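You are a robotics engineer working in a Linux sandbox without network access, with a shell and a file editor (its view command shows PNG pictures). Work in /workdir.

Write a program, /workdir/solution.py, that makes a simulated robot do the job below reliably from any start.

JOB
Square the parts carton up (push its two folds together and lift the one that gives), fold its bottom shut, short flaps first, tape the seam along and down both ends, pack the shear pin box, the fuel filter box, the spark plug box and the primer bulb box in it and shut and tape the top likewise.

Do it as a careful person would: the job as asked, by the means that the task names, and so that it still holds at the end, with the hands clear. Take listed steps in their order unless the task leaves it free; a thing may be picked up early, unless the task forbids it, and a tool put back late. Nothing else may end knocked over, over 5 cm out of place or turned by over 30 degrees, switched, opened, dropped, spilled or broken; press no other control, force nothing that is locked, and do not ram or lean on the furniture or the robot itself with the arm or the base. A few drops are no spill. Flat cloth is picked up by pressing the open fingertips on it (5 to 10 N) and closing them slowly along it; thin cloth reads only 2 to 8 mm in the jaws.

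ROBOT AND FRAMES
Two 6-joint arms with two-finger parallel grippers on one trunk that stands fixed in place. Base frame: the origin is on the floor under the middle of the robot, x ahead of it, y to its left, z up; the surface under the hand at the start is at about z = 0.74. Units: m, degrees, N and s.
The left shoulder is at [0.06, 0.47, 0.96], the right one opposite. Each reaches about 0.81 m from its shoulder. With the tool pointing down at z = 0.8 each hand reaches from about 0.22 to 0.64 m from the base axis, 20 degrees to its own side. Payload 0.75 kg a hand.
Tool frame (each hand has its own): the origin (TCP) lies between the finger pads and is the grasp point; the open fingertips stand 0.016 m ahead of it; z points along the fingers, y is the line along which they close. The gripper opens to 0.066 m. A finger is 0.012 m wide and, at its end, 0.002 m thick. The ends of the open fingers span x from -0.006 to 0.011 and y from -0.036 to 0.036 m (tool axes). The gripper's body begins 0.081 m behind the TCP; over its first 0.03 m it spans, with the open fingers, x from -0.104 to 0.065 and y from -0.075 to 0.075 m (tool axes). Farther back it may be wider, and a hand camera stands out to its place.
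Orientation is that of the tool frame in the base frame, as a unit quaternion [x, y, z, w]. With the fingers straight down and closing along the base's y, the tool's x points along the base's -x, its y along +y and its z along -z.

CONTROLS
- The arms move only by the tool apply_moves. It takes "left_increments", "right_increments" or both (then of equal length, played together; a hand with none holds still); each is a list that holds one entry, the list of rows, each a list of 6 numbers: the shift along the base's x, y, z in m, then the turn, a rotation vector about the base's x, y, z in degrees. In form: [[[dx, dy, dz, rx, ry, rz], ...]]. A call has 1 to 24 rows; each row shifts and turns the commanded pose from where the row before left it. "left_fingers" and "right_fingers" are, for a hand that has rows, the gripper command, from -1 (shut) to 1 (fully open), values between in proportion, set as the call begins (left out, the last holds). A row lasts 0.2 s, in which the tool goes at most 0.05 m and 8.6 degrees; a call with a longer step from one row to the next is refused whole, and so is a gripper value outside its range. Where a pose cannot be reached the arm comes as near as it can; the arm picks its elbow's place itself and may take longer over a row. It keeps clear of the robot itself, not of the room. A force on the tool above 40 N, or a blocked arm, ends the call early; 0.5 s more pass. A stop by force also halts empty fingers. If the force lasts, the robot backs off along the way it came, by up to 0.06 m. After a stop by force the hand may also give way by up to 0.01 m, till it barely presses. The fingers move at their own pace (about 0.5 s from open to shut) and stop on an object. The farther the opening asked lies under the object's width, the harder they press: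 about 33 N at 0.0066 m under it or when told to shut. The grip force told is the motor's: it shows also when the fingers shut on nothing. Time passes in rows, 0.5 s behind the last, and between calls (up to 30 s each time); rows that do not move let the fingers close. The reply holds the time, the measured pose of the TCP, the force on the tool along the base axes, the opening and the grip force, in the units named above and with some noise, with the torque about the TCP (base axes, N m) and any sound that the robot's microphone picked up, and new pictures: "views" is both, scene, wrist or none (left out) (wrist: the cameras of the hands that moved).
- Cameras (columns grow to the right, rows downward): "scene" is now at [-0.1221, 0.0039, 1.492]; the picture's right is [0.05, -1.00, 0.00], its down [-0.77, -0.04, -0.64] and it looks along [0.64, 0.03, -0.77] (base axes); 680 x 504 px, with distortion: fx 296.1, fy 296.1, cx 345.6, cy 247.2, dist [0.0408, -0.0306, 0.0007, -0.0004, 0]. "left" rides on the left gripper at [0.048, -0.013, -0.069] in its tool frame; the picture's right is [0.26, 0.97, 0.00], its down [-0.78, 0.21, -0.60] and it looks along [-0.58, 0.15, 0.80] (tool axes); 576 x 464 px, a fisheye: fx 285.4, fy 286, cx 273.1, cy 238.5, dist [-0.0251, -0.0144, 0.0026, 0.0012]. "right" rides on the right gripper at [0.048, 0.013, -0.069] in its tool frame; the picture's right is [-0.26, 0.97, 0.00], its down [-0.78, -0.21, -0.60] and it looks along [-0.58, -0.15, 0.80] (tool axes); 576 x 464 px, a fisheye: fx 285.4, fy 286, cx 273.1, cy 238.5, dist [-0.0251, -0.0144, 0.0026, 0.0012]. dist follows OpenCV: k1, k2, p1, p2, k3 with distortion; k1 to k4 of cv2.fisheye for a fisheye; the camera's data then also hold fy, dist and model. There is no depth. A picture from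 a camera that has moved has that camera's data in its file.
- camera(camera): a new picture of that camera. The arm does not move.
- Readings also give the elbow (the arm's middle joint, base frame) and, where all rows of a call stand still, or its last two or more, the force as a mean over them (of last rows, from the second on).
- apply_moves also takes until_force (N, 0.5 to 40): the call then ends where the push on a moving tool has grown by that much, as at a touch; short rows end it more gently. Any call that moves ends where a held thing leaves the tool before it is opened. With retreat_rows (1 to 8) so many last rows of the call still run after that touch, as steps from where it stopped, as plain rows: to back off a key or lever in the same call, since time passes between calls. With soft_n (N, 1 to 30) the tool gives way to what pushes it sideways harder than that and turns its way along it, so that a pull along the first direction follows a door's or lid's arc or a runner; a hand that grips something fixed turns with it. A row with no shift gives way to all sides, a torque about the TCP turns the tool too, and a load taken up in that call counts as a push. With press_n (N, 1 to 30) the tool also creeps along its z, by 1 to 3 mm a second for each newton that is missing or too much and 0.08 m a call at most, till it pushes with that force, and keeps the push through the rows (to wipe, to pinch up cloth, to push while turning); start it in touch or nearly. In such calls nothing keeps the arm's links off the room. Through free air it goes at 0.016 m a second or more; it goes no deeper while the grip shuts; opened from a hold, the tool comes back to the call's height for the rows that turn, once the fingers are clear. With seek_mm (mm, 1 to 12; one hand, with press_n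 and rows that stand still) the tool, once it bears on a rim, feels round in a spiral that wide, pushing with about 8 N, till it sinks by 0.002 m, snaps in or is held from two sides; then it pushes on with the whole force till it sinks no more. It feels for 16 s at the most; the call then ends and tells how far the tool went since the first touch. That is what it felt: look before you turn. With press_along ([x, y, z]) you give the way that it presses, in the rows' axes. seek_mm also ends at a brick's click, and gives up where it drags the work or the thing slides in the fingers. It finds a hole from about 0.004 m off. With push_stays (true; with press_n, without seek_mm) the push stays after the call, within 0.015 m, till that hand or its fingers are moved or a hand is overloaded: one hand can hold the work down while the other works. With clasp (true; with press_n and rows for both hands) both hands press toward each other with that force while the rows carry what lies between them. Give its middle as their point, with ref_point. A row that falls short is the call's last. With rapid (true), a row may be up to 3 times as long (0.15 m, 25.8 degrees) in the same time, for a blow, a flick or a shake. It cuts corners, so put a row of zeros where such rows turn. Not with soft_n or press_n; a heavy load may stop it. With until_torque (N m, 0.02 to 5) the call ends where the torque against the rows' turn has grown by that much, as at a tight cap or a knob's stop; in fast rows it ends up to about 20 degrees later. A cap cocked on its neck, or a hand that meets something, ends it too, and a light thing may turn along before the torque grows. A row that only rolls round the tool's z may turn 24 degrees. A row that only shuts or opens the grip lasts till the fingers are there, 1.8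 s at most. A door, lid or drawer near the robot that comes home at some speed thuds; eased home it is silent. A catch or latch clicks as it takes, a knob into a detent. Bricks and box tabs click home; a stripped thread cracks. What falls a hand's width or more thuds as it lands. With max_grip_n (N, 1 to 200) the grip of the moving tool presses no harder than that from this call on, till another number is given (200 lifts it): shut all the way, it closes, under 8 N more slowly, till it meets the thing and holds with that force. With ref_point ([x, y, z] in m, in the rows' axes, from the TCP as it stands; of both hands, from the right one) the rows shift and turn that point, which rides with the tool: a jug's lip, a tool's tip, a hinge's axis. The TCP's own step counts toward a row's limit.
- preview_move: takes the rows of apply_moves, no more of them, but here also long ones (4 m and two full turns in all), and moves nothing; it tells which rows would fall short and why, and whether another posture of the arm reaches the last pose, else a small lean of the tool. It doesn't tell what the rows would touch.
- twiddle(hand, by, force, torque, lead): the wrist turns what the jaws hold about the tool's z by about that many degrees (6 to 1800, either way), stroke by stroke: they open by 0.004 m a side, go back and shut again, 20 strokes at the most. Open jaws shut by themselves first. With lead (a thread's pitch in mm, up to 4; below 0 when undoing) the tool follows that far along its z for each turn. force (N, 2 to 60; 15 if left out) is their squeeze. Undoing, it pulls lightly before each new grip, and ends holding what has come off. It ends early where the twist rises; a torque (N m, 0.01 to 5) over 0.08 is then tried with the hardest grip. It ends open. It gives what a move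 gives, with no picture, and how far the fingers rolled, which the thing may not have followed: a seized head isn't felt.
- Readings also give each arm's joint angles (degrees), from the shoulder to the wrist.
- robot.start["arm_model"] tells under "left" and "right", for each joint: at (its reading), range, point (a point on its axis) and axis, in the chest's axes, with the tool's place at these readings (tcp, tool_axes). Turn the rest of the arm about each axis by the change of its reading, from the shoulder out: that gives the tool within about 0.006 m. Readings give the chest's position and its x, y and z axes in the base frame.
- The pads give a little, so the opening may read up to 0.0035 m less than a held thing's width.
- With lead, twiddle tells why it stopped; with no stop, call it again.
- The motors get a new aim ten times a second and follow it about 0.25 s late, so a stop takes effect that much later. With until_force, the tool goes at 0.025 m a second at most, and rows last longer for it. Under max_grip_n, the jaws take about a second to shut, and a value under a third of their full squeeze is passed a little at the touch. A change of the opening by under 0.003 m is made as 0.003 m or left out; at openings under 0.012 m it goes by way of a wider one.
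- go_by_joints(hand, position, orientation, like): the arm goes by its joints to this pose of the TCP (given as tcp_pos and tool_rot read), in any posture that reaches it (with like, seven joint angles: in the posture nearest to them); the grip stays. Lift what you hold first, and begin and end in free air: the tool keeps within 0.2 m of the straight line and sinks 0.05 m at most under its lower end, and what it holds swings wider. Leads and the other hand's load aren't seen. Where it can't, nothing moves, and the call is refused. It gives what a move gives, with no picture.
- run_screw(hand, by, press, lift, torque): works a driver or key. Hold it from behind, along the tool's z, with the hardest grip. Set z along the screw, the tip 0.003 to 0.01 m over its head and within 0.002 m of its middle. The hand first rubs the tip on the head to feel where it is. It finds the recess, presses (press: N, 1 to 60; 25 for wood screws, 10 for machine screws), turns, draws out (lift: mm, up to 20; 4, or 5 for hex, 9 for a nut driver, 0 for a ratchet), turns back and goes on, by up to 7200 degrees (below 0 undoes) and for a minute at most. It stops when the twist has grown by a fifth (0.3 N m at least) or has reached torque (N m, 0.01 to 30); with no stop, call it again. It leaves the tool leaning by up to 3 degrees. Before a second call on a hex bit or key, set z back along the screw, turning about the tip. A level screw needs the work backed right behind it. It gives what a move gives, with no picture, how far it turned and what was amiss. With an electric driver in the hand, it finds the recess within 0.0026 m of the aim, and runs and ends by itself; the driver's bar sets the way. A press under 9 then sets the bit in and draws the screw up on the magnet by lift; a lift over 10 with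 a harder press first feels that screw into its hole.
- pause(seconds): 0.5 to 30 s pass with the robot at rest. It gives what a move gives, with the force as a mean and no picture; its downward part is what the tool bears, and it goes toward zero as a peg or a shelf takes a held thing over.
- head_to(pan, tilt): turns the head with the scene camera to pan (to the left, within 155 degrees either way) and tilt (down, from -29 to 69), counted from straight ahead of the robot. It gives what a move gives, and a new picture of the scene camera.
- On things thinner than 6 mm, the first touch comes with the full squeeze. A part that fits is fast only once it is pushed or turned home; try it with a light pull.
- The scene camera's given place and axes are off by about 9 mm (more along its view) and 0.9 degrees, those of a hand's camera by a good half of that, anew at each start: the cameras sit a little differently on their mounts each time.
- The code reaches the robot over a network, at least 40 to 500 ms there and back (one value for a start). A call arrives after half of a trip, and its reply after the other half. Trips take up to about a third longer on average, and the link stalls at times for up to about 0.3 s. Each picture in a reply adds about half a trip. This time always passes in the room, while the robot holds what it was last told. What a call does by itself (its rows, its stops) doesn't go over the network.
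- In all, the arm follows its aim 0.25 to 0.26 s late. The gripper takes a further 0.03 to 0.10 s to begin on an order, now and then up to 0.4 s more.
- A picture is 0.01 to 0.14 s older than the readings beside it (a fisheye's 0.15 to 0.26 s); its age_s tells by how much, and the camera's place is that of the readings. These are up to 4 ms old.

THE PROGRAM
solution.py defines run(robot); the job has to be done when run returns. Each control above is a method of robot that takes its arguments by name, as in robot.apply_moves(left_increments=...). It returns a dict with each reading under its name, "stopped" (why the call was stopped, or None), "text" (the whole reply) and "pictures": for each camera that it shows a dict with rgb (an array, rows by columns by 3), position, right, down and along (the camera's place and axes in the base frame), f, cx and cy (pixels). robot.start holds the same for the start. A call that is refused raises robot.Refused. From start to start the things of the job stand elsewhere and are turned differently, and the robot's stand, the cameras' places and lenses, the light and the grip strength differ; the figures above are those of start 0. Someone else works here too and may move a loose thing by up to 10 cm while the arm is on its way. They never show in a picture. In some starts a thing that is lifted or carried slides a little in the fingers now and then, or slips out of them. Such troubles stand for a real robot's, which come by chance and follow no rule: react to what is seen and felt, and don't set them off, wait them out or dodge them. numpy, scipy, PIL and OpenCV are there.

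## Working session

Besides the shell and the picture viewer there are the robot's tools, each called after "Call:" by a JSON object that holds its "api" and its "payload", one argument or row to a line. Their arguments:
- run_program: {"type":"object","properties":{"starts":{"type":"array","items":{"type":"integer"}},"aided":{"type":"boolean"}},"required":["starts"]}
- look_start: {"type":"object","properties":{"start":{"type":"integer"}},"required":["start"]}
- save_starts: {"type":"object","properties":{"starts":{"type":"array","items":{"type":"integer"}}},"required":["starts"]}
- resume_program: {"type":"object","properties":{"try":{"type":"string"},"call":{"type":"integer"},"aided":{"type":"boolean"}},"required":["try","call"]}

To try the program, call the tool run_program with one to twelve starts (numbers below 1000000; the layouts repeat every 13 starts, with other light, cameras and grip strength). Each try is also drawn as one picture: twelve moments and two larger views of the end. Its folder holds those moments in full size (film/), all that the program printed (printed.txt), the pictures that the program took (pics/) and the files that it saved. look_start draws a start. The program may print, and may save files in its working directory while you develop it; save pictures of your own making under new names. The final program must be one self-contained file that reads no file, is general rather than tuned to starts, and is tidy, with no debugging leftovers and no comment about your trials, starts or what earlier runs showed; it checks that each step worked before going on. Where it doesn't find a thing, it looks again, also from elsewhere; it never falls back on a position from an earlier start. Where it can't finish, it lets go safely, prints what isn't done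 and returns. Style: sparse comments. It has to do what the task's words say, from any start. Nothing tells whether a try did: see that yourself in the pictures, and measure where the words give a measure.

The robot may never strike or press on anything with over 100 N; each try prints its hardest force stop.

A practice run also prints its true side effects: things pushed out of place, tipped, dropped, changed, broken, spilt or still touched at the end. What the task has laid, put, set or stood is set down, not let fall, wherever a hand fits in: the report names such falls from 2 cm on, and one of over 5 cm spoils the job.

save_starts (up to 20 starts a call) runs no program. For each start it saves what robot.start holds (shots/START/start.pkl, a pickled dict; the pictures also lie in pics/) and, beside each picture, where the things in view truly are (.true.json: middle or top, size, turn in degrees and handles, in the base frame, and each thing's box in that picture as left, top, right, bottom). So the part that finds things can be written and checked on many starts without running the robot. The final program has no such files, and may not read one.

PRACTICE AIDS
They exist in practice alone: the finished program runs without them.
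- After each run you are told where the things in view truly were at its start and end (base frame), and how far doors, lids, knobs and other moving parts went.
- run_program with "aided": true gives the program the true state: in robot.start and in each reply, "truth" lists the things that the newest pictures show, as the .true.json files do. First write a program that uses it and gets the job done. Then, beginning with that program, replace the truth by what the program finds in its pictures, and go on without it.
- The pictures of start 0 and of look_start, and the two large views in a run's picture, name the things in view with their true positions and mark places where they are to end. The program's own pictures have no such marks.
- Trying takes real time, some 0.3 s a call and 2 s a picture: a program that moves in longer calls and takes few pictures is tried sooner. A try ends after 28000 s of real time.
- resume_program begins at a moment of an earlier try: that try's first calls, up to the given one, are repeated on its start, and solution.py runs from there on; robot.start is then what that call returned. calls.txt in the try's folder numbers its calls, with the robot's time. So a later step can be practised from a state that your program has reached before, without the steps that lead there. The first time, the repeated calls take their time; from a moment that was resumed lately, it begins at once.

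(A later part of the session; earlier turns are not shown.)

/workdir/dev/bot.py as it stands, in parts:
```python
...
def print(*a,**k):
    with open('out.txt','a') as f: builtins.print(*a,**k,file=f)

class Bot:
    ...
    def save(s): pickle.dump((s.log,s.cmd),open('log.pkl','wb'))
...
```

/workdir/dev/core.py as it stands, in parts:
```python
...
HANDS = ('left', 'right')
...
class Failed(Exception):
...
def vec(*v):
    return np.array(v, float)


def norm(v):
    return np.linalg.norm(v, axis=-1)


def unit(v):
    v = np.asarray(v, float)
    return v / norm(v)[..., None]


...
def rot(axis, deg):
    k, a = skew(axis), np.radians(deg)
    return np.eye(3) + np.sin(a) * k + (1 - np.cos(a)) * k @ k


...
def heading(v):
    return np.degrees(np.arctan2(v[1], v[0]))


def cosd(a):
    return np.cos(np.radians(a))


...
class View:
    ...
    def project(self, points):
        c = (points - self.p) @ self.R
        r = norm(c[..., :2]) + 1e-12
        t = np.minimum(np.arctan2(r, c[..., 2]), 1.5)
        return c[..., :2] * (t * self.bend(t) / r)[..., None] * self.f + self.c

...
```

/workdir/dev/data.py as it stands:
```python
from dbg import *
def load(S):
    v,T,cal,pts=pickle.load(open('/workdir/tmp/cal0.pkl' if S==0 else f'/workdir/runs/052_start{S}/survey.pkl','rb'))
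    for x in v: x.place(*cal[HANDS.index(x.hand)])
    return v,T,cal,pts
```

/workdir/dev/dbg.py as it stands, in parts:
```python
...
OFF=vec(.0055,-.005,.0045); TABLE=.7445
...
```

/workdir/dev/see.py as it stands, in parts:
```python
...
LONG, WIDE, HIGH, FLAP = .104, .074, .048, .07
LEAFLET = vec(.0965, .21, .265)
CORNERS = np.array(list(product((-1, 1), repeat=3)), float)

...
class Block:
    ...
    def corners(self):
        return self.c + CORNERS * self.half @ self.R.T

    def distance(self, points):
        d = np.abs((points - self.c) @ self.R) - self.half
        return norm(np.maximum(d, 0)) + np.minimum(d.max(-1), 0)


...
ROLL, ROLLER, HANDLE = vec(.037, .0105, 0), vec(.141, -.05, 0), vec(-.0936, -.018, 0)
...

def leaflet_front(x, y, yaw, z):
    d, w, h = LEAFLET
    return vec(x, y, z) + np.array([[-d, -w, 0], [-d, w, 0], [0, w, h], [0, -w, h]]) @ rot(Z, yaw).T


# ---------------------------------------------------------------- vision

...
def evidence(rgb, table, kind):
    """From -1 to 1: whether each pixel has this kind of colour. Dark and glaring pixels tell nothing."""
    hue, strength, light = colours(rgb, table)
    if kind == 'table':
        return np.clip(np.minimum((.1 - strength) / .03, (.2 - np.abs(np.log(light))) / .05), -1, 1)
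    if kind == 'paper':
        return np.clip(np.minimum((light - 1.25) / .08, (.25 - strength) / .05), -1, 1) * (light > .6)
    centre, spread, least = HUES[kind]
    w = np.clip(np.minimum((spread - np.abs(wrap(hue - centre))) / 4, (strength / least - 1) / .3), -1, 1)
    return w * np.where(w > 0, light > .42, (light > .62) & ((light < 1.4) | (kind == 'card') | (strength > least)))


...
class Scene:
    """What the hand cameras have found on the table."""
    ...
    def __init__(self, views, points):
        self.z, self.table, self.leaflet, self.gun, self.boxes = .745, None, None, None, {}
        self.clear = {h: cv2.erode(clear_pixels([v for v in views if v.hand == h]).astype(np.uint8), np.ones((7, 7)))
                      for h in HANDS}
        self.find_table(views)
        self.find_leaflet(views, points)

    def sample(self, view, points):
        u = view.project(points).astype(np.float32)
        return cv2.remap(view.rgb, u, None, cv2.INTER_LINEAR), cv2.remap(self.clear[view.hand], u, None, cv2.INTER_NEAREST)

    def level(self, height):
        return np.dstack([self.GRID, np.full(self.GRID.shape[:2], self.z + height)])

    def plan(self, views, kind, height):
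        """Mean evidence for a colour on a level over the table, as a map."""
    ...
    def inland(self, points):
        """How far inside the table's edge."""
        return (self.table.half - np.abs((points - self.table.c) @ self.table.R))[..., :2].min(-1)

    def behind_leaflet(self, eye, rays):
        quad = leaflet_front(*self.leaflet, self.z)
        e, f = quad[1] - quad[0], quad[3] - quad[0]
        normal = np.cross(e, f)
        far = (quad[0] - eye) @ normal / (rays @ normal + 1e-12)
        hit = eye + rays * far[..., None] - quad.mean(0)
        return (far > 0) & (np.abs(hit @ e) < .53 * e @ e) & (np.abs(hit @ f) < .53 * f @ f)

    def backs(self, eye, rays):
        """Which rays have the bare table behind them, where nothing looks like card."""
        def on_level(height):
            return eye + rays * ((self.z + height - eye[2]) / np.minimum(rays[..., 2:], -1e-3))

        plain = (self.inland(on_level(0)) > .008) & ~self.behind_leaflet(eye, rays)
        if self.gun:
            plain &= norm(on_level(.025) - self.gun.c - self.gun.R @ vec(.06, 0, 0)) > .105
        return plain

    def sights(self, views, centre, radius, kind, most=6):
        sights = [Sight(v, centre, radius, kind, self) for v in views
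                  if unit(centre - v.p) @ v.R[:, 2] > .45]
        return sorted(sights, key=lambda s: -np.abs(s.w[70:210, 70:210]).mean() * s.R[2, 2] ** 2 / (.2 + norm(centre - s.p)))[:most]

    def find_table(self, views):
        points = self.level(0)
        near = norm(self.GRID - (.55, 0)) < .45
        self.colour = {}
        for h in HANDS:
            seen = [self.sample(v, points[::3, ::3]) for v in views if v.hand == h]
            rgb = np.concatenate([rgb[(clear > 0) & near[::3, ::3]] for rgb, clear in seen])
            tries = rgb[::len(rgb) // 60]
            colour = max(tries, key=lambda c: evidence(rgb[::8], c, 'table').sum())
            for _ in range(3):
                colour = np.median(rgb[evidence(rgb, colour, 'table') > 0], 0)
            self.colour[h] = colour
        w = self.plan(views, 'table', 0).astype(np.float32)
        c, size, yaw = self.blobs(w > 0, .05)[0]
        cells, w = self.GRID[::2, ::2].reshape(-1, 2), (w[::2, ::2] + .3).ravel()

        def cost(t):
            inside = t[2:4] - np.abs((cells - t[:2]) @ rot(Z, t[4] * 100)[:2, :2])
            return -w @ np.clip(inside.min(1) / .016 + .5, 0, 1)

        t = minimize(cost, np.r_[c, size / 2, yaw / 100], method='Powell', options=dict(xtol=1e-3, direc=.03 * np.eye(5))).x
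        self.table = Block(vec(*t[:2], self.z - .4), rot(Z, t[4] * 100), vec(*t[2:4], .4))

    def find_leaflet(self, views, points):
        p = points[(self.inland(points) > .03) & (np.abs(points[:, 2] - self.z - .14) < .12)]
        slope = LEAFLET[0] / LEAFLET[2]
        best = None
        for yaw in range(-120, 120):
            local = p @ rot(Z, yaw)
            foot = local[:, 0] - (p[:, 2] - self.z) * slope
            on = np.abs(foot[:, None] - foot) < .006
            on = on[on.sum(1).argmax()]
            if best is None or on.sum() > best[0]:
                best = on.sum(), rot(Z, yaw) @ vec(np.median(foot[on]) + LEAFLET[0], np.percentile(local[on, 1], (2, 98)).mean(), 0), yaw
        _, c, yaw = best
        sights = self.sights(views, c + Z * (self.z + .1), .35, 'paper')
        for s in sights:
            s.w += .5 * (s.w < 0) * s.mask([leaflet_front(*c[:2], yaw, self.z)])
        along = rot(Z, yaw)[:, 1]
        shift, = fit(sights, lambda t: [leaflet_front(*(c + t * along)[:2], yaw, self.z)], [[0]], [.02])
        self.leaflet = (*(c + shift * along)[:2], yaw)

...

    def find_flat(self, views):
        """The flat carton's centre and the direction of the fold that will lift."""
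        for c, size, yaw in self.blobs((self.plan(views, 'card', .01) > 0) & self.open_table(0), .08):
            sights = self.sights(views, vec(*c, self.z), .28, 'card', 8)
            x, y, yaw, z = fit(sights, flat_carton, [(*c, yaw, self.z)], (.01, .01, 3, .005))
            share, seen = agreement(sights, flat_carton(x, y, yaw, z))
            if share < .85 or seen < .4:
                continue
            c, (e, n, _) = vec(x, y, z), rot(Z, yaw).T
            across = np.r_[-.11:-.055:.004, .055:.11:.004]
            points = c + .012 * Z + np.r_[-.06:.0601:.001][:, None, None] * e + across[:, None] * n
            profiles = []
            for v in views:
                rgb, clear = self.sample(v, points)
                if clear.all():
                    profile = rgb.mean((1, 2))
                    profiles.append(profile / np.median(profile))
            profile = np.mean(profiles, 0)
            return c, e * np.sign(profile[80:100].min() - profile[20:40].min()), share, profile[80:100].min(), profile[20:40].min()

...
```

View /workdir/tmp/m.png

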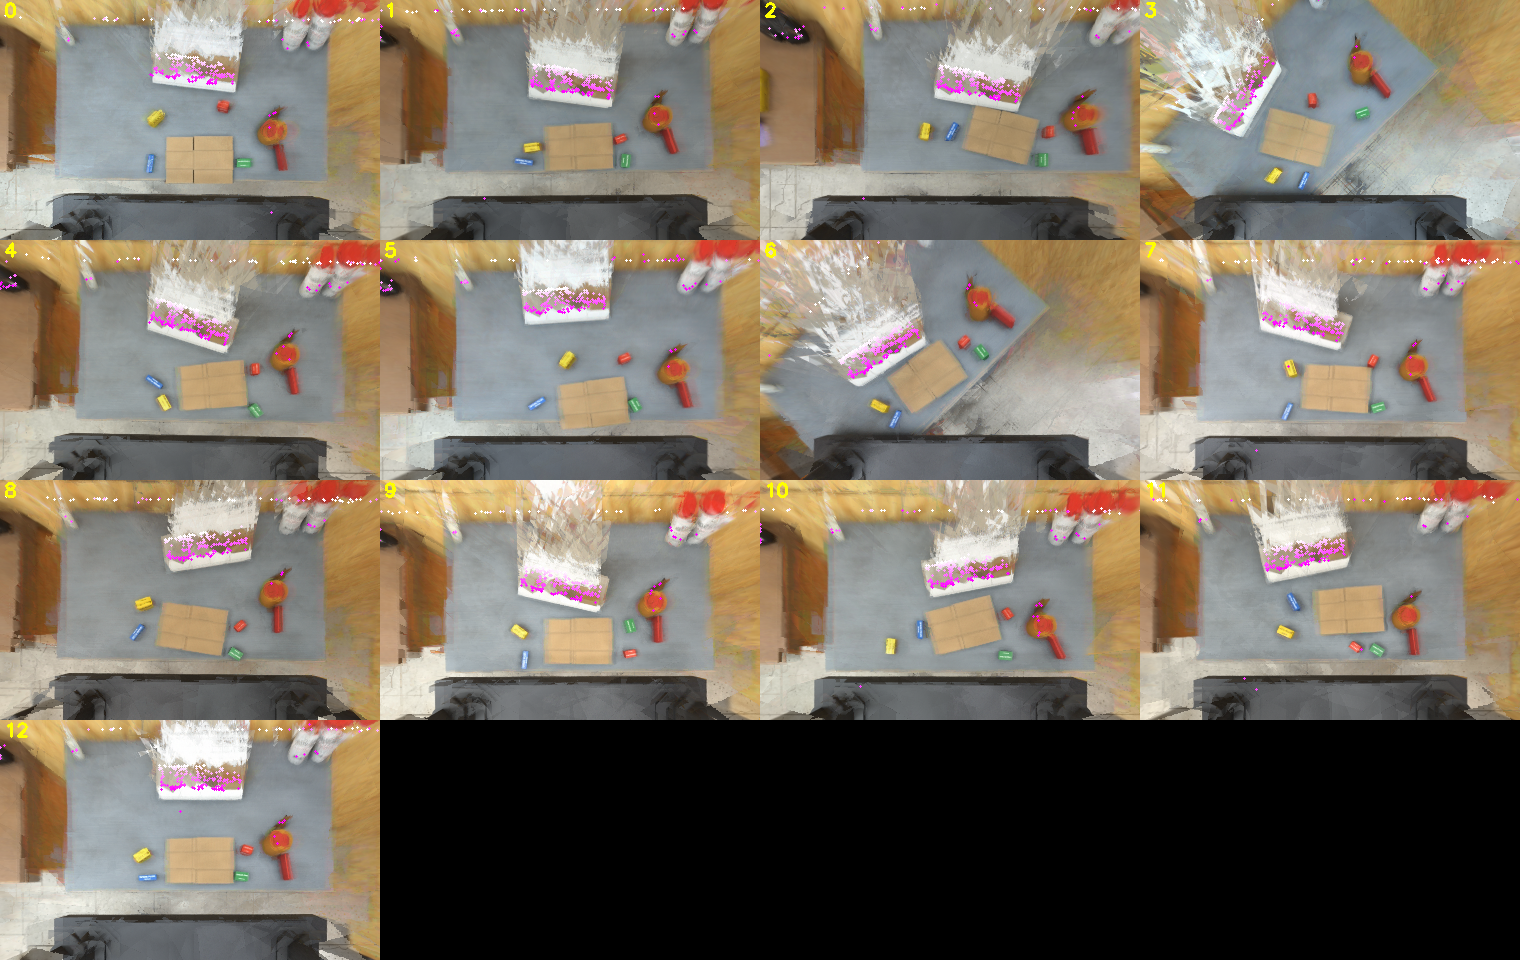

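```bash
cd /workdir/dev; cat > t8.py <<'E'
from data import *
from see import *
rng=np.random.default_rng(0)
for S in range(13):
    v,T,cal,pts=load(S)
    p=pts[(pts[:,2]>.77)&(pts[:,2]<1.03)&(pts[:,0]>.4)&(pts[:,0]<1.)&(np.abs(pts[:,1])<.7)]
    best=0
    for k in range(500):
        a=p[rng.choice(len(p),3,replace=False)]; n=unit(np.cross(a[1]-a[0],a[2]-a[0])); on=np.abs((p-a[0])@n)<.004
        if on.sum()>best: best,ON=on.sum(),on
    q=p[ON]; m=q.mean(0); n=np.linalg.svd(q-m)[2][2]; n*=np.sign(n[2]); yaw=heading(-n)
    o=f"{S} n={best}/{len(p)} lean {np.degrees(np.arcsin(n[2])):.1f} yaw {yaw:.1f} z {q[:,2].min():.3f}..{q[:,2].max():.3f}"
    if 'leaflet' in T:
        t=T['leaflet']; R=rot(Z,t['yaw']+90); l=(q-t['centre'])@R; k=np.polyfit(q[:,2]-.744,l[:,0],1)
        o+=f" true yaw {t['yaw']+90} foot {k[1]:.3f} slope {k[0]:.3f} y {l[:,1].min():.3f}..{l[:,1].max():.3f}"
    print(o)
from PIL import Image
v,T,cal,pts=load(9); t=T['leaflet']; B=Block(np.array(t['centre'])+OFF,rot(Z,t['yaw']),np.array(t['size'])/2)
ims=[]
for i in (3,6,7,2,16,17):
    im=v[i].rgb.copy()
    for u in v[i].project(B.corners()): cv2.circle(im,tuple(u.astype(int)),3,(255,0,255),-1)
    ims.append(im)
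Image.fromarray(np.vstack([np.hstack(ims[:3]),np.hstack(ims[3:])])).save('../tmp/m.png')
E
python3 t8.py
```

```text
0 n=201/257 lean 29.6 yaw -6.8 z 0.775..1.008
1 n=277/350 lean 30.0 yaw -7.7 z 0.771..1.002 true yaw -8.0 foot -0.096 slope 0.576 y -0.200..0.210
2 n=293/337 lean 29.9 yaw -10.0 z 0.773..1.005 true yaw -10.0 foot -0.092 slope 0.574 y -0.495..0.204
3 n=184/201 lean 30.1 yaw 59.3 z 0.775..1.004 true yaw 59.0 foot -0.099 slope 0.577 y -0.203..0.205
4 n=264/301 lean 30.1 yaw -17.3 z 0.773..1.003 true yaw -16.0 foot -0.095 slope 0.588 y -0.542..0.186
5 n=193/271 lean 29.7 yaw 3.7 z 0.771..1.016
6 n=346/370 lean 30.1 yaw 32.4 z 0.773..1.003 true yaw 32.0 foot -0.091 slope 0.576 y -0.520..0.204
7 n=209/281 lean 30.4 yaw -15.3 z 0.771..0.998 true yaw -15.0 foot -0.099 slope 0.587 y -0.211..0.197
8 n=201/263 lean 30.0 yaw 9.2 z 0.770..1.004
9 n=249/291 lean 30.0 yaw -12.5 z 0.776..1.003 true yaw -13.0 foot -0.104 slope 0.575 y -0.192..0.198
10 n=250/306 lean 30.0 yaw 10.8 z 0.773..1.004 true yaw 11.0 foot -0.103 slope 0.577 y -0.195..0.205
11 n=231/260 lean 30.1 yaw 11.5 z 0.770..1.001
12 n=188/246 lean 29.8 yaw 0.2 z 0.773..1.007/workdir/dev/core.py:27: RuntimeWarning: invalid value encountered in divide
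  return v / norm(v)[..., None]
```

View /workdir/tmp/m.png

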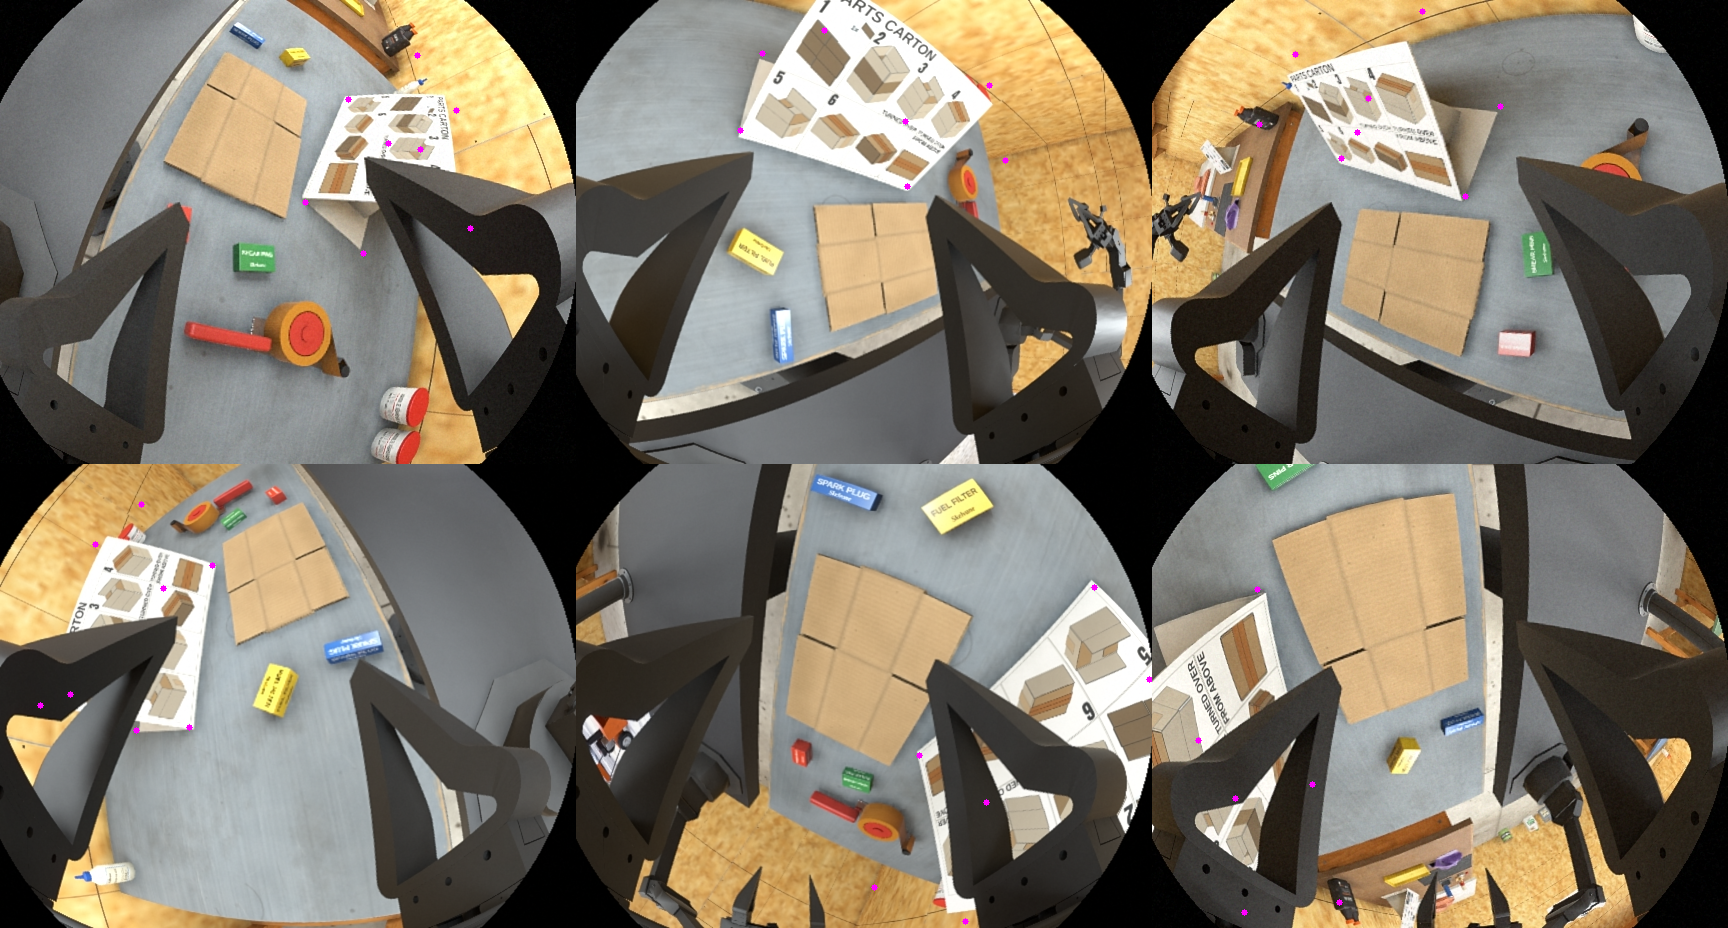

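```bash
cd /workdir/dev; python3 - <<'E'
import re
s=open('see.py').read()
s=s.replace("LEAFLET = vec(.0965, .21, .265)\n","")
a=s.index("def leaflet_front"); b=s.index("# ---------------------------------------------------------------- vision")
s=s[:a]+s[b:]
s=s.replace("""    if kind == 'paper':
        return np.clip(np.minimum((light - 1.25) / .08, (.25 - strength) / .05), -1, 1) * (light > .6)
""","")
a=s.index("    def behind_leaflet"); b=s.index("    def backs")
s=s[:a]+'''    def behind_leaflet(self, eye, rays):
        sheet = self.leaflet
        far = (sheet.c - eye) @ sheet.R[:, 0] / (rays @ sheet.R[:, 0] + 1e-12)
        return (far > 0) & (sheet.distance(eye + rays * far[..., None]) < .012)

'''+s[b:]
a=s.index("    def find_leaflet"); b=s.index("    def find_flat")
s=s[:a]+'''    def find_leaflet(self, points):
        """The printed sheet that leans back by 30 degrees behind the work."""
        p = points[(self.inland(points) > .03) & (np.abs(points[:, 2] - self.z - .14) < .12)]

        def on_sheet(yaw):
            R = rot(Z, yaw) @ rot(Y, 30)
            local = (p - self.z * Z) @ R
            for axis, width in ((0, .012), (1, .42)):
                within = np.abs(local[:, axis] - local[:, axis, None] - width / 2) <= width / 2
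                local = local[within[within.sum(1).argmax()]]
            return local, R

        local, R = max(map(on_sheet, range(-120, 120)), key=lambda found: len(found[0]))
        if len(local) < 30:
            raise Failed('the leaflet is not found')
        depth = np.median(local[:, 0])
        centre = vec(depth, (local[:, 1].min() + local[:, 1].max()) / 2, .153 + depth * np.tan(np.radians(30)))
        self.leaflet = Block(self.z * Z + R @ centre, R, vec(.003, .213, .153))

    def open_table(self):
        points = self.level(0)
        local = (points - self.leaflet.c) @ self.leaflet.R
        return (self.inland(points) > -.02) & ((local[..., 0] < -.005) | (np.abs(local[..., 1]) > .23))

'''+s[b:]
s=s.replace("self.find_leaflet(views, points)","self.find_leaflet(points)").replace("open_table(0)","open_table()")
open('see.py','w').write(s)
s=open('t6.py').read()
a=s.index('    o+=f"\\n'); b=s.index("    print(o)")
s=s[:a]+'''    L=sc.leaflet; o+=f" | leaf {(L.c+L.R[:,0]*[1,1,0]/cosd(30)*.02).round(3)[:2]} {L.yaw:.0f} {T.get('leaflet',{}).get('centre',[])[:2]} t {time.time()-t:.0f}"
'''+s[b:]
open('t6.py','w').write(s)
E
(python3 t6.py 0 1 2 3 4 5 6 > ../tmp/a.txt 2>&1 &  python3 t6.py 7 8 9 10 11 12 > ../tmp/b.txt 2>&1; wait); cat ../tmp/a.txt ../tmp/b.txt
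```

```text
 0 z740.2 flat[ 7 -6] -0.1 0.97 0.75/0.99 gun 0.92[-2  2]-1 sh[-3  4]-1 0.91 fu[ 3 -3]1 0.92 sp[2 0]0 0.84 pr[1 2]-1 0.96 | leaf [ 0.812 -0.016] -7 [] t 10
 1 z737.1 flat[1 2] 0.8 0.97 0.64/0.99 gun 0.91[7 1]-1 sh[3 0]-1 0.95 fu[-1  1]-0 0.94 sp[ 0 -1]0 0.96 pr[3 2]0 0.94 | leaf [ 0.754 -0.011] -8 [0.752, -0.016] t 9
Traceback (most recent call last):
  File "/workdir/dev/t6.py", line 7, in <module>
    c,e,sh,p1,p2=sc.find_flat(v); sc.z=c[2]; g,gs=sc.find_gun(v)
    ^^^^^^^^^^^^
TypeError: cannot unpack non-iterable NoneType object
 7 z734.5 flat[-3 -4] -0.4 0.97 0.79/0.99 gun 0.92[1 0]-1 sh[0 2]-1 0.81 fu[ 2 -1]0 0.93 sp[2 0]1 0.88 pr[1 1]1 0.92 | leaf [0.764 0.128] -16 [0.766, 0.135] t 8
 8 z738.2 flat[ 5 -7] -0.3 0.96 0.71/0.99 gun 0.90[1 2]-0 sh[-1  5]-0 0.90 fu[6 0]-0 0.96 sp[4 2]-0 0.95 pr[-1  5]-1 0.93 | leaf [ 0.837 -0.081] 10 [] t 8
Traceback (most recent call last):
  File "/workdir/dev/t6.py", line 6, in <module>
    sc=Scene(v,pts); t1=time.time()-t
  File "/workdir/dev/see.py", line 165, in __init__
    self.find_leaflet(points)
    ~~~~~~~~~~~~~~~~~^^^^^^^^
  File "/workdir/dev/see.py", line 256, in find_leaflet
    raise Failed('the leaflet is not found')
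core.Failed: the leaflet is not found
```

```bash
cd /workdir/dev; cat > t8.py <<'E'
from data import *
from see import *
from PIL import Image
Scene.find_leaflet=lambda *a:None
ims=[]
for S in (2,9,3,6,10,11):
    v,T,cal,pts=load(S); sc=Scene(v,pts)
    print(S,sc.colour,sc.table.c,sc.table.half,sc.table.yaw)
    a=sc.plan(v,'table',0); b=sc.plan(v,'card',.01)
    im=np.dstack([b*.5+.5,a*.5+.5,sc.inland(sc.level(0))>0])[::-1,::-1]
    ims.append((im*255).astype(np.uint8))
Image.fromarray(np.vstack([np.hstack(ims[:3]),np.hstack(ims[3:])])).save('../tmp/m.png')
E
python3 t8.py
```

```text
2 {'left': array([141., 149., 154.]), 'right': array([130., 138., 140.])} [0.6697 0.1841 0.345 ] [0.2638 0.3777 0.4   ] 90.01753418403179
9 {'left': array([155., 162., 164.]), 'right': array([145., 149., 149.])} [ 0.5771 -0.4654  0.345 ] [0.3811 0.2665 0.4   ] 1.7130726092612736
3 {'left': array([142., 151., 155.]), 'right': array([130., 148., 162.])} [ 0.8618 -0.0435  0.345 ] [0.3446 0.3828 0.4   ] 134.85053705244965
6 {'left': array([189., 182., 172.]), 'right': array([125., 135., 143.])} [ 0.9107 -0.0215  0.345 ] [0.4038 0.2741 0.4   ] 49.519773238445374
10 {'left': array([147., 154., 155.]), 'right': array([145., 150., 152.])} [ 0.5742 -0.0502  0.345 ] [0.6902 0.3862 0.4   ] 89.99992829154053
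11 {'left': array([131., 137., 138.]), 'right': array([156., 161., 162.])} [ 0.6037 -0.0006  0.345 ] [0.6876 0.3555 0.4   ] 90.44509995064345
```

View /workdir/tmp/m.png

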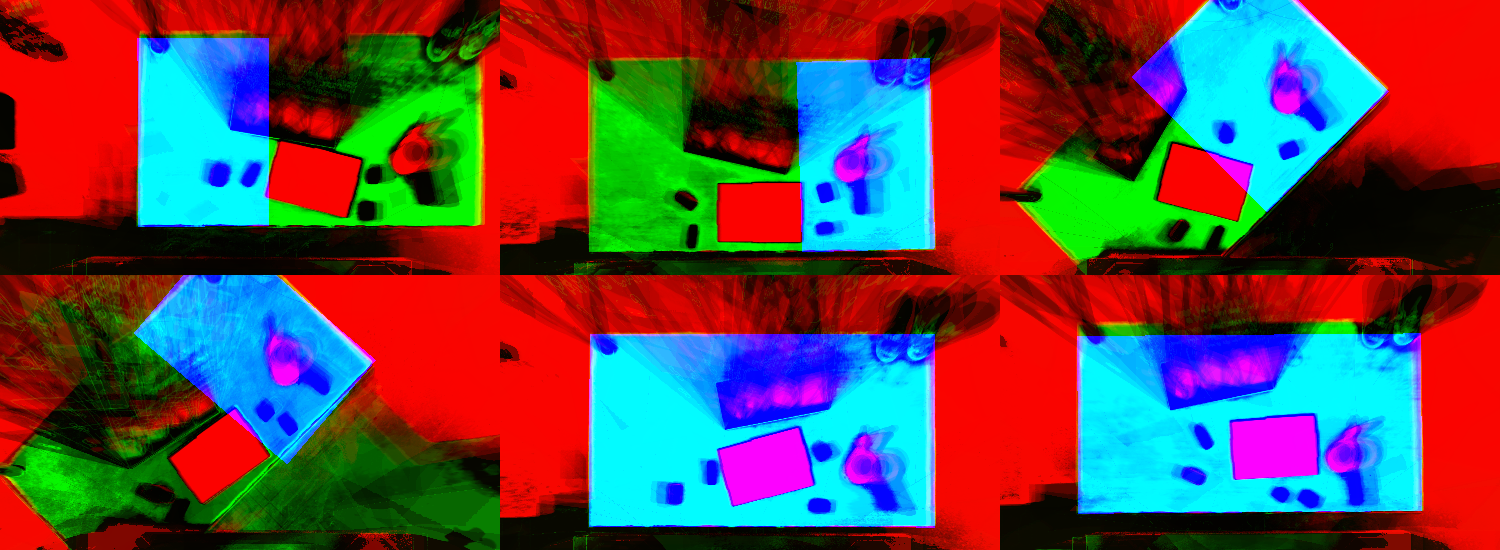

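```bash
cd /workdir/dev; python3 - <<'E'
s=open('see.py').read()
a=s.index("    def find_table"); b=s.index("    def find_leaflet")
s=s[:a]+'''    def find_table(self, views):
        points, sheet = self.level(0)[::3, ::3], self.leaflet
        near = (sheet.distance(points) < .25) & ((points - sheet.c) @ sheet.R[:, 0] < 0)
        self.colour = {}
        for h in HANDS:
            seen = [self.sample(v, points) for v in views if v.hand == h]
            rgb = np.concatenate([rgb[(clear > 0) & near] for rgb, clear in seen])
            rgb = rgb[rgb.max(1) < 1.4 * rgb.min(1)]
            colour = max(rgb[::len(rgb) // 60], key=lambda c: evidence(rgb[::4], c, 'table').sum())
            for _ in range(3):
                colour = np.median(rgb[evidence(rgb, colour, 'table') > 0], 0)
            self.colour[h] = colour
        cells, w = self.GRID[::2, ::2].reshape(-1, 2), self.plan(views, 'table', 0)[::2, ::2].ravel() + .2

        def cost(t):
            inside = TABLE_HALF[:2] - np.abs((cells - t[:2]) @ rot(Z, t[2] * 100)[:2, :2])
            return -w @ np.clip(inside.min(1) / .016 + .5, 0, 1)

        t = min((minimize(cost, np.r_[sheet.c[:2], (sheet.yaw + k) / 100], method='Powell',
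                          options=dict(xtol=1e-3, direc=.03 * np.eye(3))) for k in (-15, 15)), key=lambda r: r.fun).x
        self.table = Block(vec(*t[:2], self.z - TABLE_HALF[2]), rot(Z, t[2] * 100), TABLE_HALF)

'''+s[b:]
s=s.replace("        self.find_table(views)\n        self.find_leaflet(points)\n","        self.find_leaflet(points)\n        self.find_table(views)\n")
s=s.replace("p = points[(self.inland(points) > .03) & (np.abs(points[:, 2] - self.z - .14) < .12)]","p = points[(norm(points[:, :2]) < 1.2) & (np.abs(points[:, 2] - self.z - .14) < .12)]")
s=s.replace("CORNERS = np","TABLE_HALF = vec(.38, .69, .3)\nCORNERS = np",1)
open('see.py','w').write(s)
s=open('t6.py').read()
s=s.replace(''' t {time''',''' tab {(sc.table.c-sc.table.R@(sc.table.half*X))[:2].round(3)} {sc.table.yaw:.0f} t {time''')
open('t6.py','w').write(s)
E
sed -i '/^Scene.find_leaflet/d; /    print(S,sc.colour/d' t8.py
(python3 t6.py 0 1 2 3 4 5 6 > ../tmp/a.txt 2>&1 &  python3 t6.py 7 8 9 10 11 12 > ../tmp/b.txt 2>&1; wait); cat ../tmp/a.txt ../tmp/b.txt; python3 t8.py
```

```text
 0 z739.9 flat[ 7 -5] 0.0 0.97 0.75/0.99 gun 0.92[-2  2]-1 sh[-4  4]-1 0.90 fu[ 3 -4]1 0.92 sp[2 0]0 0.83 pr[1 2]-1 0.96 | leaf [ 0.812 -0.016] -7 [] tab [ 0.253 -0.003] -1 t 9
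 1 z738.0 flat[1 2] 1.0 0.97 0.59/0.99 gun 0.91[6 0]-1 sh[ 3 -1]-1 0.96 fu[0 0]-1 0.94 sp[ 0 -1]0 0.97 pr[3 1]-1 0.95 | leaf [ 0.754 -0.011] -8 [0.752, -0.016] tab [ 0.295 -0.047] 0 t 10
 2 z738.3 flat[ 0 -5] 0.2 0.98 0.62/0.99 gun 0.85[69  5]137 sh[-1 -1]0 0.95 fu[2 5]-1 0.96 sp[2 4]-0 0.94 pr[ 0 -2]-1 0.95 | leaf [ 0.739 -0.147] -9 [0.735, -0.143] tab [ 0.292 -0.242] -0 t 9
 3 z736.5 flat[3 0] -0.8 0.97 0.99/0.78 gun 0.91[ 0.791 -0.183  0.766]37 sh[2 3]1 0.95 fu[-1  1]0 0.88! sp[-4 -1]1 0.72 pr[ 3 -2]-2 0.88 | leaf [0.699 0.436] 59 [0.7, 0.438] tab [ 0.352 -0.072] 45 t 9
 4 z735.0 flat[-1 -9] -0.8 0.97 0.75/0.99 gun 0.91[-4 -3]-1 sh[-3  2]-1 0.81 fu[5 0]-1 0.85! sp[7 0]-1 0.96 pr[-3 -2]-1 0.94 | leaf [ 0.753 -0.009] -17 [0.753, 0.004] tab [ 0.243 -0.101] -1 t 10
 5 z734.3 flat[2 1] 0.7 0.98 0.79/0.99 gun 0.91[ 4 -4]-2 sh[ 0 -1]-3 0.86 fu[1 1]1 0.91 sp[-2  1]-1 0.90 pr[2 1]1 0.93 | leaf [0.857 0.028] 4 [] tab [ 0.244 -0.098] 0 t 8
 6 z735.9 flat[ 6 -1] 0.3 0.98 0.66/0.99 gun 0.82[ 0.862 -0.128  0.765]-170 sh[2 0]-1 0.93 fu[-2  3]-0 0.89 sp[-3  3]-0 0.90 pr[3 1]-1 0.94 | leaf [0.616 0.353] 32 [0.611, 0.35] tab [ 0.353 -0.006] 45 t 8
 7 z734.7 flat[-4 -5] -0.5 0.98 0.78/0.99 gun 0.92[2 1]-0 sh[1 2]-1 0.70 fu[3 0]0 0.93 sp[3 0]0 0.84 pr[1 2]0 0.93 | leaf [0.764 0.128] -16 [0.766, 0.135] tab [ 0.236 -0.002] 0 t 8
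 8 z738.8 flat[ 6 -7] -0.5 0.96 0.70/0.99 gun 0.90[0 2]-0 sh[-1  5]-0 0.92 fu[5 0]-1 0.96 sp[4 2]0 0.96 pr[-2  5]-0 0.93 | leaf [ 0.837 -0.081] 10 [] tab [ 0.251 -0.003] -1 t 9
 9 z736.8 flat[-4  1] 0.5 0.97 0.70/0.99 gun 0.91[4 1]-1 sh[2 1]-1 0.95 fu[-1 -1]-1 0.81! sp[-1 -2]1 0.78 pr[1 1]-2 0.87 | leaf [0.638 0.044] -12 [0.644, 0.036] tab [ 0.188 -0.044] 0 t 9
10 z737.2 flat[-4 -1] 0.4 0.97 0.70/0.99 gun 0.91[ 1 -3]-2 sh[-1 -2]-1 0.93 fu[0 1]-1 0.88! sp[1 0]-2 0.95 pr[ 1 -2]0 0.94 | leaf [ 0.71  -0.086] 10 [0.717, -0.089] tab [ 0.191 -0.047] -0 t 9
11 z735.4 flat[ 4 -1] 1.2 0.97 0.79/0.99 gun 0.90[ 2 -1]-2 sh[-1 -1]-0 0.80 fu[-2  1]-1 0.95 sp[0 1]-1 0.96 pr[-1  2]-0 0.89 | leaf [0.795 0.131] 12 [] tab [ 0.246 -0.003] 0 t 10
12 z739.9 flat[ 6 -1] 0.3 0.98 0.68/0.99 gun 0.91[ 4 -1]-1 sh[1 0]-1 0.92 fu[1 2]0 0.94 sp[1 1]-0 0.87 pr[1 0]-0 0.94! | leaf [ 0.87 -0.05] 0 [] tab [ 0.3   -0.046] -0 t 8
```

View /workdir/tmp/m.png

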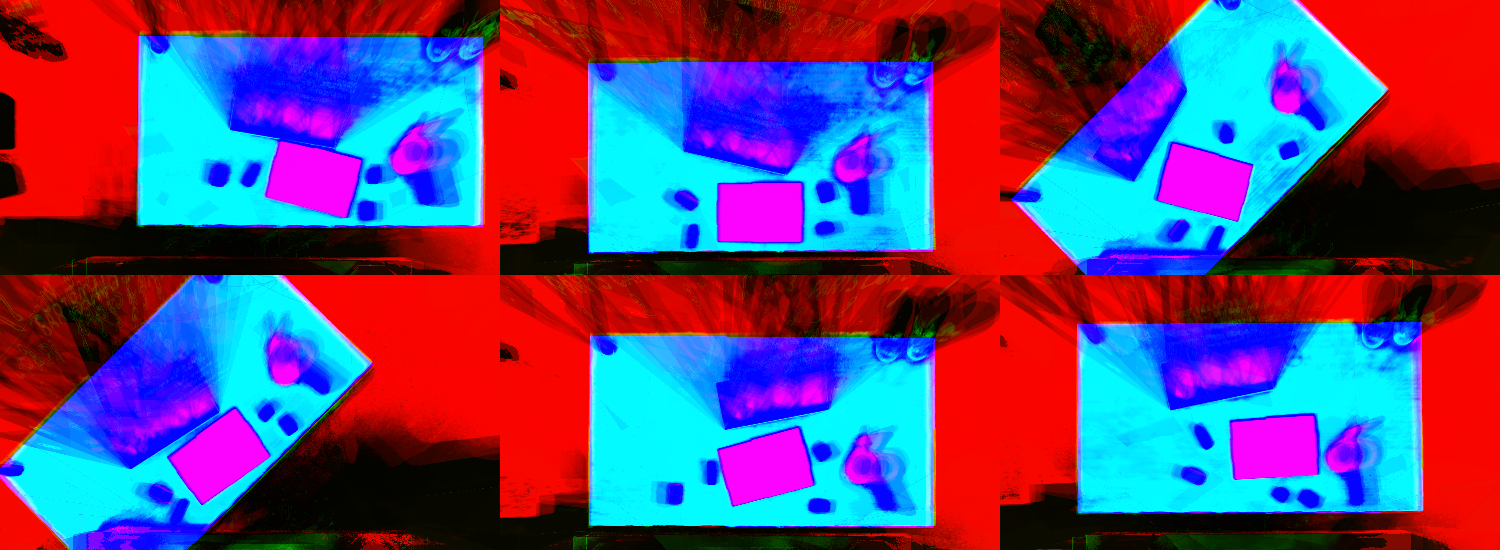

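```bash
cd /workdir/dev; cat > t8.py <<'E'
from data import *
from see import *
from PIL import Image
rows=[]
for S in (2,6):
    v,T,cal,pts=load(S); sc=pickle.load(open(f'../tmp/scene{S}.pkl','rb'))
    c=sc.gun.c+sc.gun.R@ROLL; a=[];b=[]
    for s in sc.sights(v,c,.24,'gun'):
        view=min(v,key=lambda x:norm(x.p-s.p)); g=(np.arange(280)-140)/s.k
        rgb,_=sc.sample(view,s.p+np.dstack([*np.meshgrid(g,g),np.ones((280,280))])@s.R.T)
        a.append(rgb); b.append(np.dstack([(s.w*127+128).astype(np.uint8)]*3))
    rows+=[np.hstack(a),np.hstack(b)]
Image.fromarray(np.vstack(rows)).resize((1260,840)).save('../tmp/m.png')
E
python3 t8.py
```

```text
(no output)
```

View /workdir/tmp/m.png

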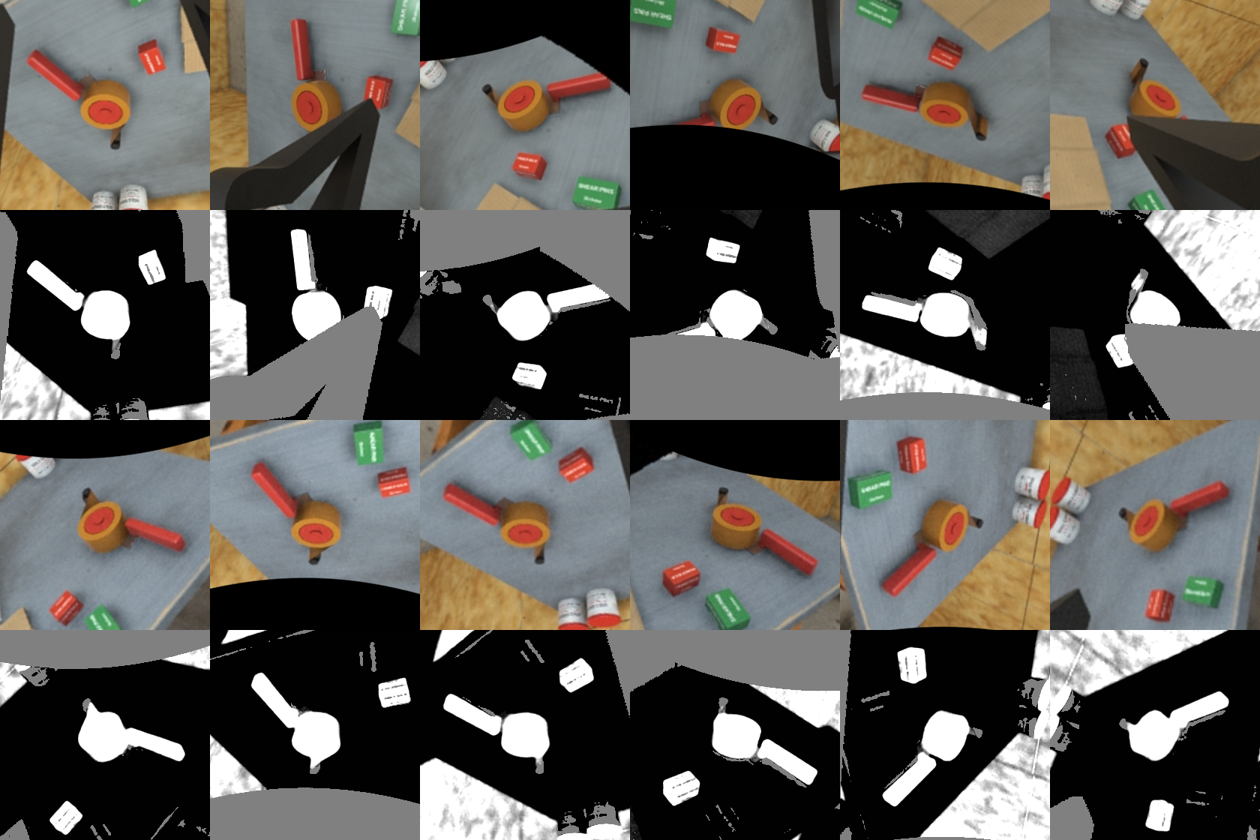

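```bash
cd /workdir/dev; grep -h "carton\|roller" ../runs/051*/out.txt | cut -c1-150 | head -40; cat > t8.py <<'E'
from data import *
from see import *
r=json.load(open('/workdir/start0/pics/000_scene.json')); print(list(r)[:20])
E
ls ../runs/051*/ | head -60; tail -12 ../runs/051*/printed.txt
```

```text
      carton [385   0 790] a [1.   0.02 0.  ] n [ 0.  0. -1.] al 87.8
      carton [ 414 -112  790] a [1.   0.01 0.  ] n [ 0.  0. -1.] al 87.8
      carton [ 412 -116  790] a [ 1.   -0.02 -0.  ] n [ 0.  0. -1.] al 87.8
      carton [ 412 -118  790] a [ 1. -0. -0.] n [ 0.  0. -1.] al 87.8
      carton [ 413 -118  790] a [1. 0. 0.] n [ 0.  0. -1.] al 87.8
      carton [ 413 -118  790] a [1. 0. 0.] n [ 0.  0. -1.] al 87.8
[472] land roller [111.   2. -39.] r [ 529 -121 1007] e[-3  2 -4] F[12  3 -4] w22
[474] up roller [94.  5. 29.] r [ 518 -118 1075] e[-4  5 -6] F[ 1 -1 -6] w22
[475] over roller [73.  2.  9.] r [ 494 -121 1055] e[-2  2 -7] F[-1 -1 -2] w22
[476] on roller [39.  3.  8.] r [ 494 -121 1051] e[-2  2 -2] F[1 1 1] w22
[481] top roller [-86.   1.   6.] r [ 362 -122 1050] e[-1  1 -2] F[-1  0  2] w22
      carton [ 412 -118  790] a [1. 0. 0.] n [ 0.  0. -1.] al 87.8
[485] lean roller [-93.   0.   7.] r [ 252 -123 1040] e[1 0 1] F[ 2  2 -1] w22
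[487] corner roller [-131.    2.  -18.] r [ 133 -121  956] e[-2  2 -1] F[ 0  1 -1] w22
[488] feel roller [-116.   -0.  -13.] r [ 145 -121  957] e[5 2 0] F[-1 -1 -5] w22
[489] feel roller [-114.    2.  -14.] r [ 148 -121  957] e[2 2 0] F[-2 -2 -5] w22
[490] down roller [-114.   -2.  -55.] r [ 150 -123  918] e[ 2  0 -1] F[-3  0 -8] w22
[492] cut roller [-113.   -1.  -50.] r [ 208 -123  971] e[ 0  0 -2] F[-6 -2 -4] w22
[493] cut2 roller [-113.    0.  -48.] r [ 233 -123  985] e[ 0  0 -2] F[-5 -2 -7] w22
[495] off roller [-141.   -0.   30.] r [ 224 -122 1069] e[-1  1 -3] F[-2 -1 -6] w22
      carton [ 413 -118  790] a [1. 0. 0.] n [ 0.  0. -1.] al 87.8
calls.txt
ck_carried.pkl
ck_free.pkl
ck_held.pkl
ck_shorts.pkl
ck_top.pkl
film
film.png
out.txt
pics
printed.txt
s0415_packed_scene.png
s0421_clasp_scene.png
s0425_carried_scene.png
s0432_pre_scene.png
s0434_s90_scene.png
s0436_s167_scene.png
s0439_shorts_scene.png
s0446_pre_scene.png
s0448_up_scene.png
s0450_l45_scene.png
s0452_l97_scene.png
s0455_held_scene.png
s0464_stood_scene.png
s0473_land_scene.png
s0477_on_scene.png
s0482_top_scene.png
s0483_top_scene.png
s0491_down_scene.png
s0494_cut2_scene.png
s0501_laid_scene.png
s0504_gun_scene.png
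s0507_end_scene.png
solution.py
```

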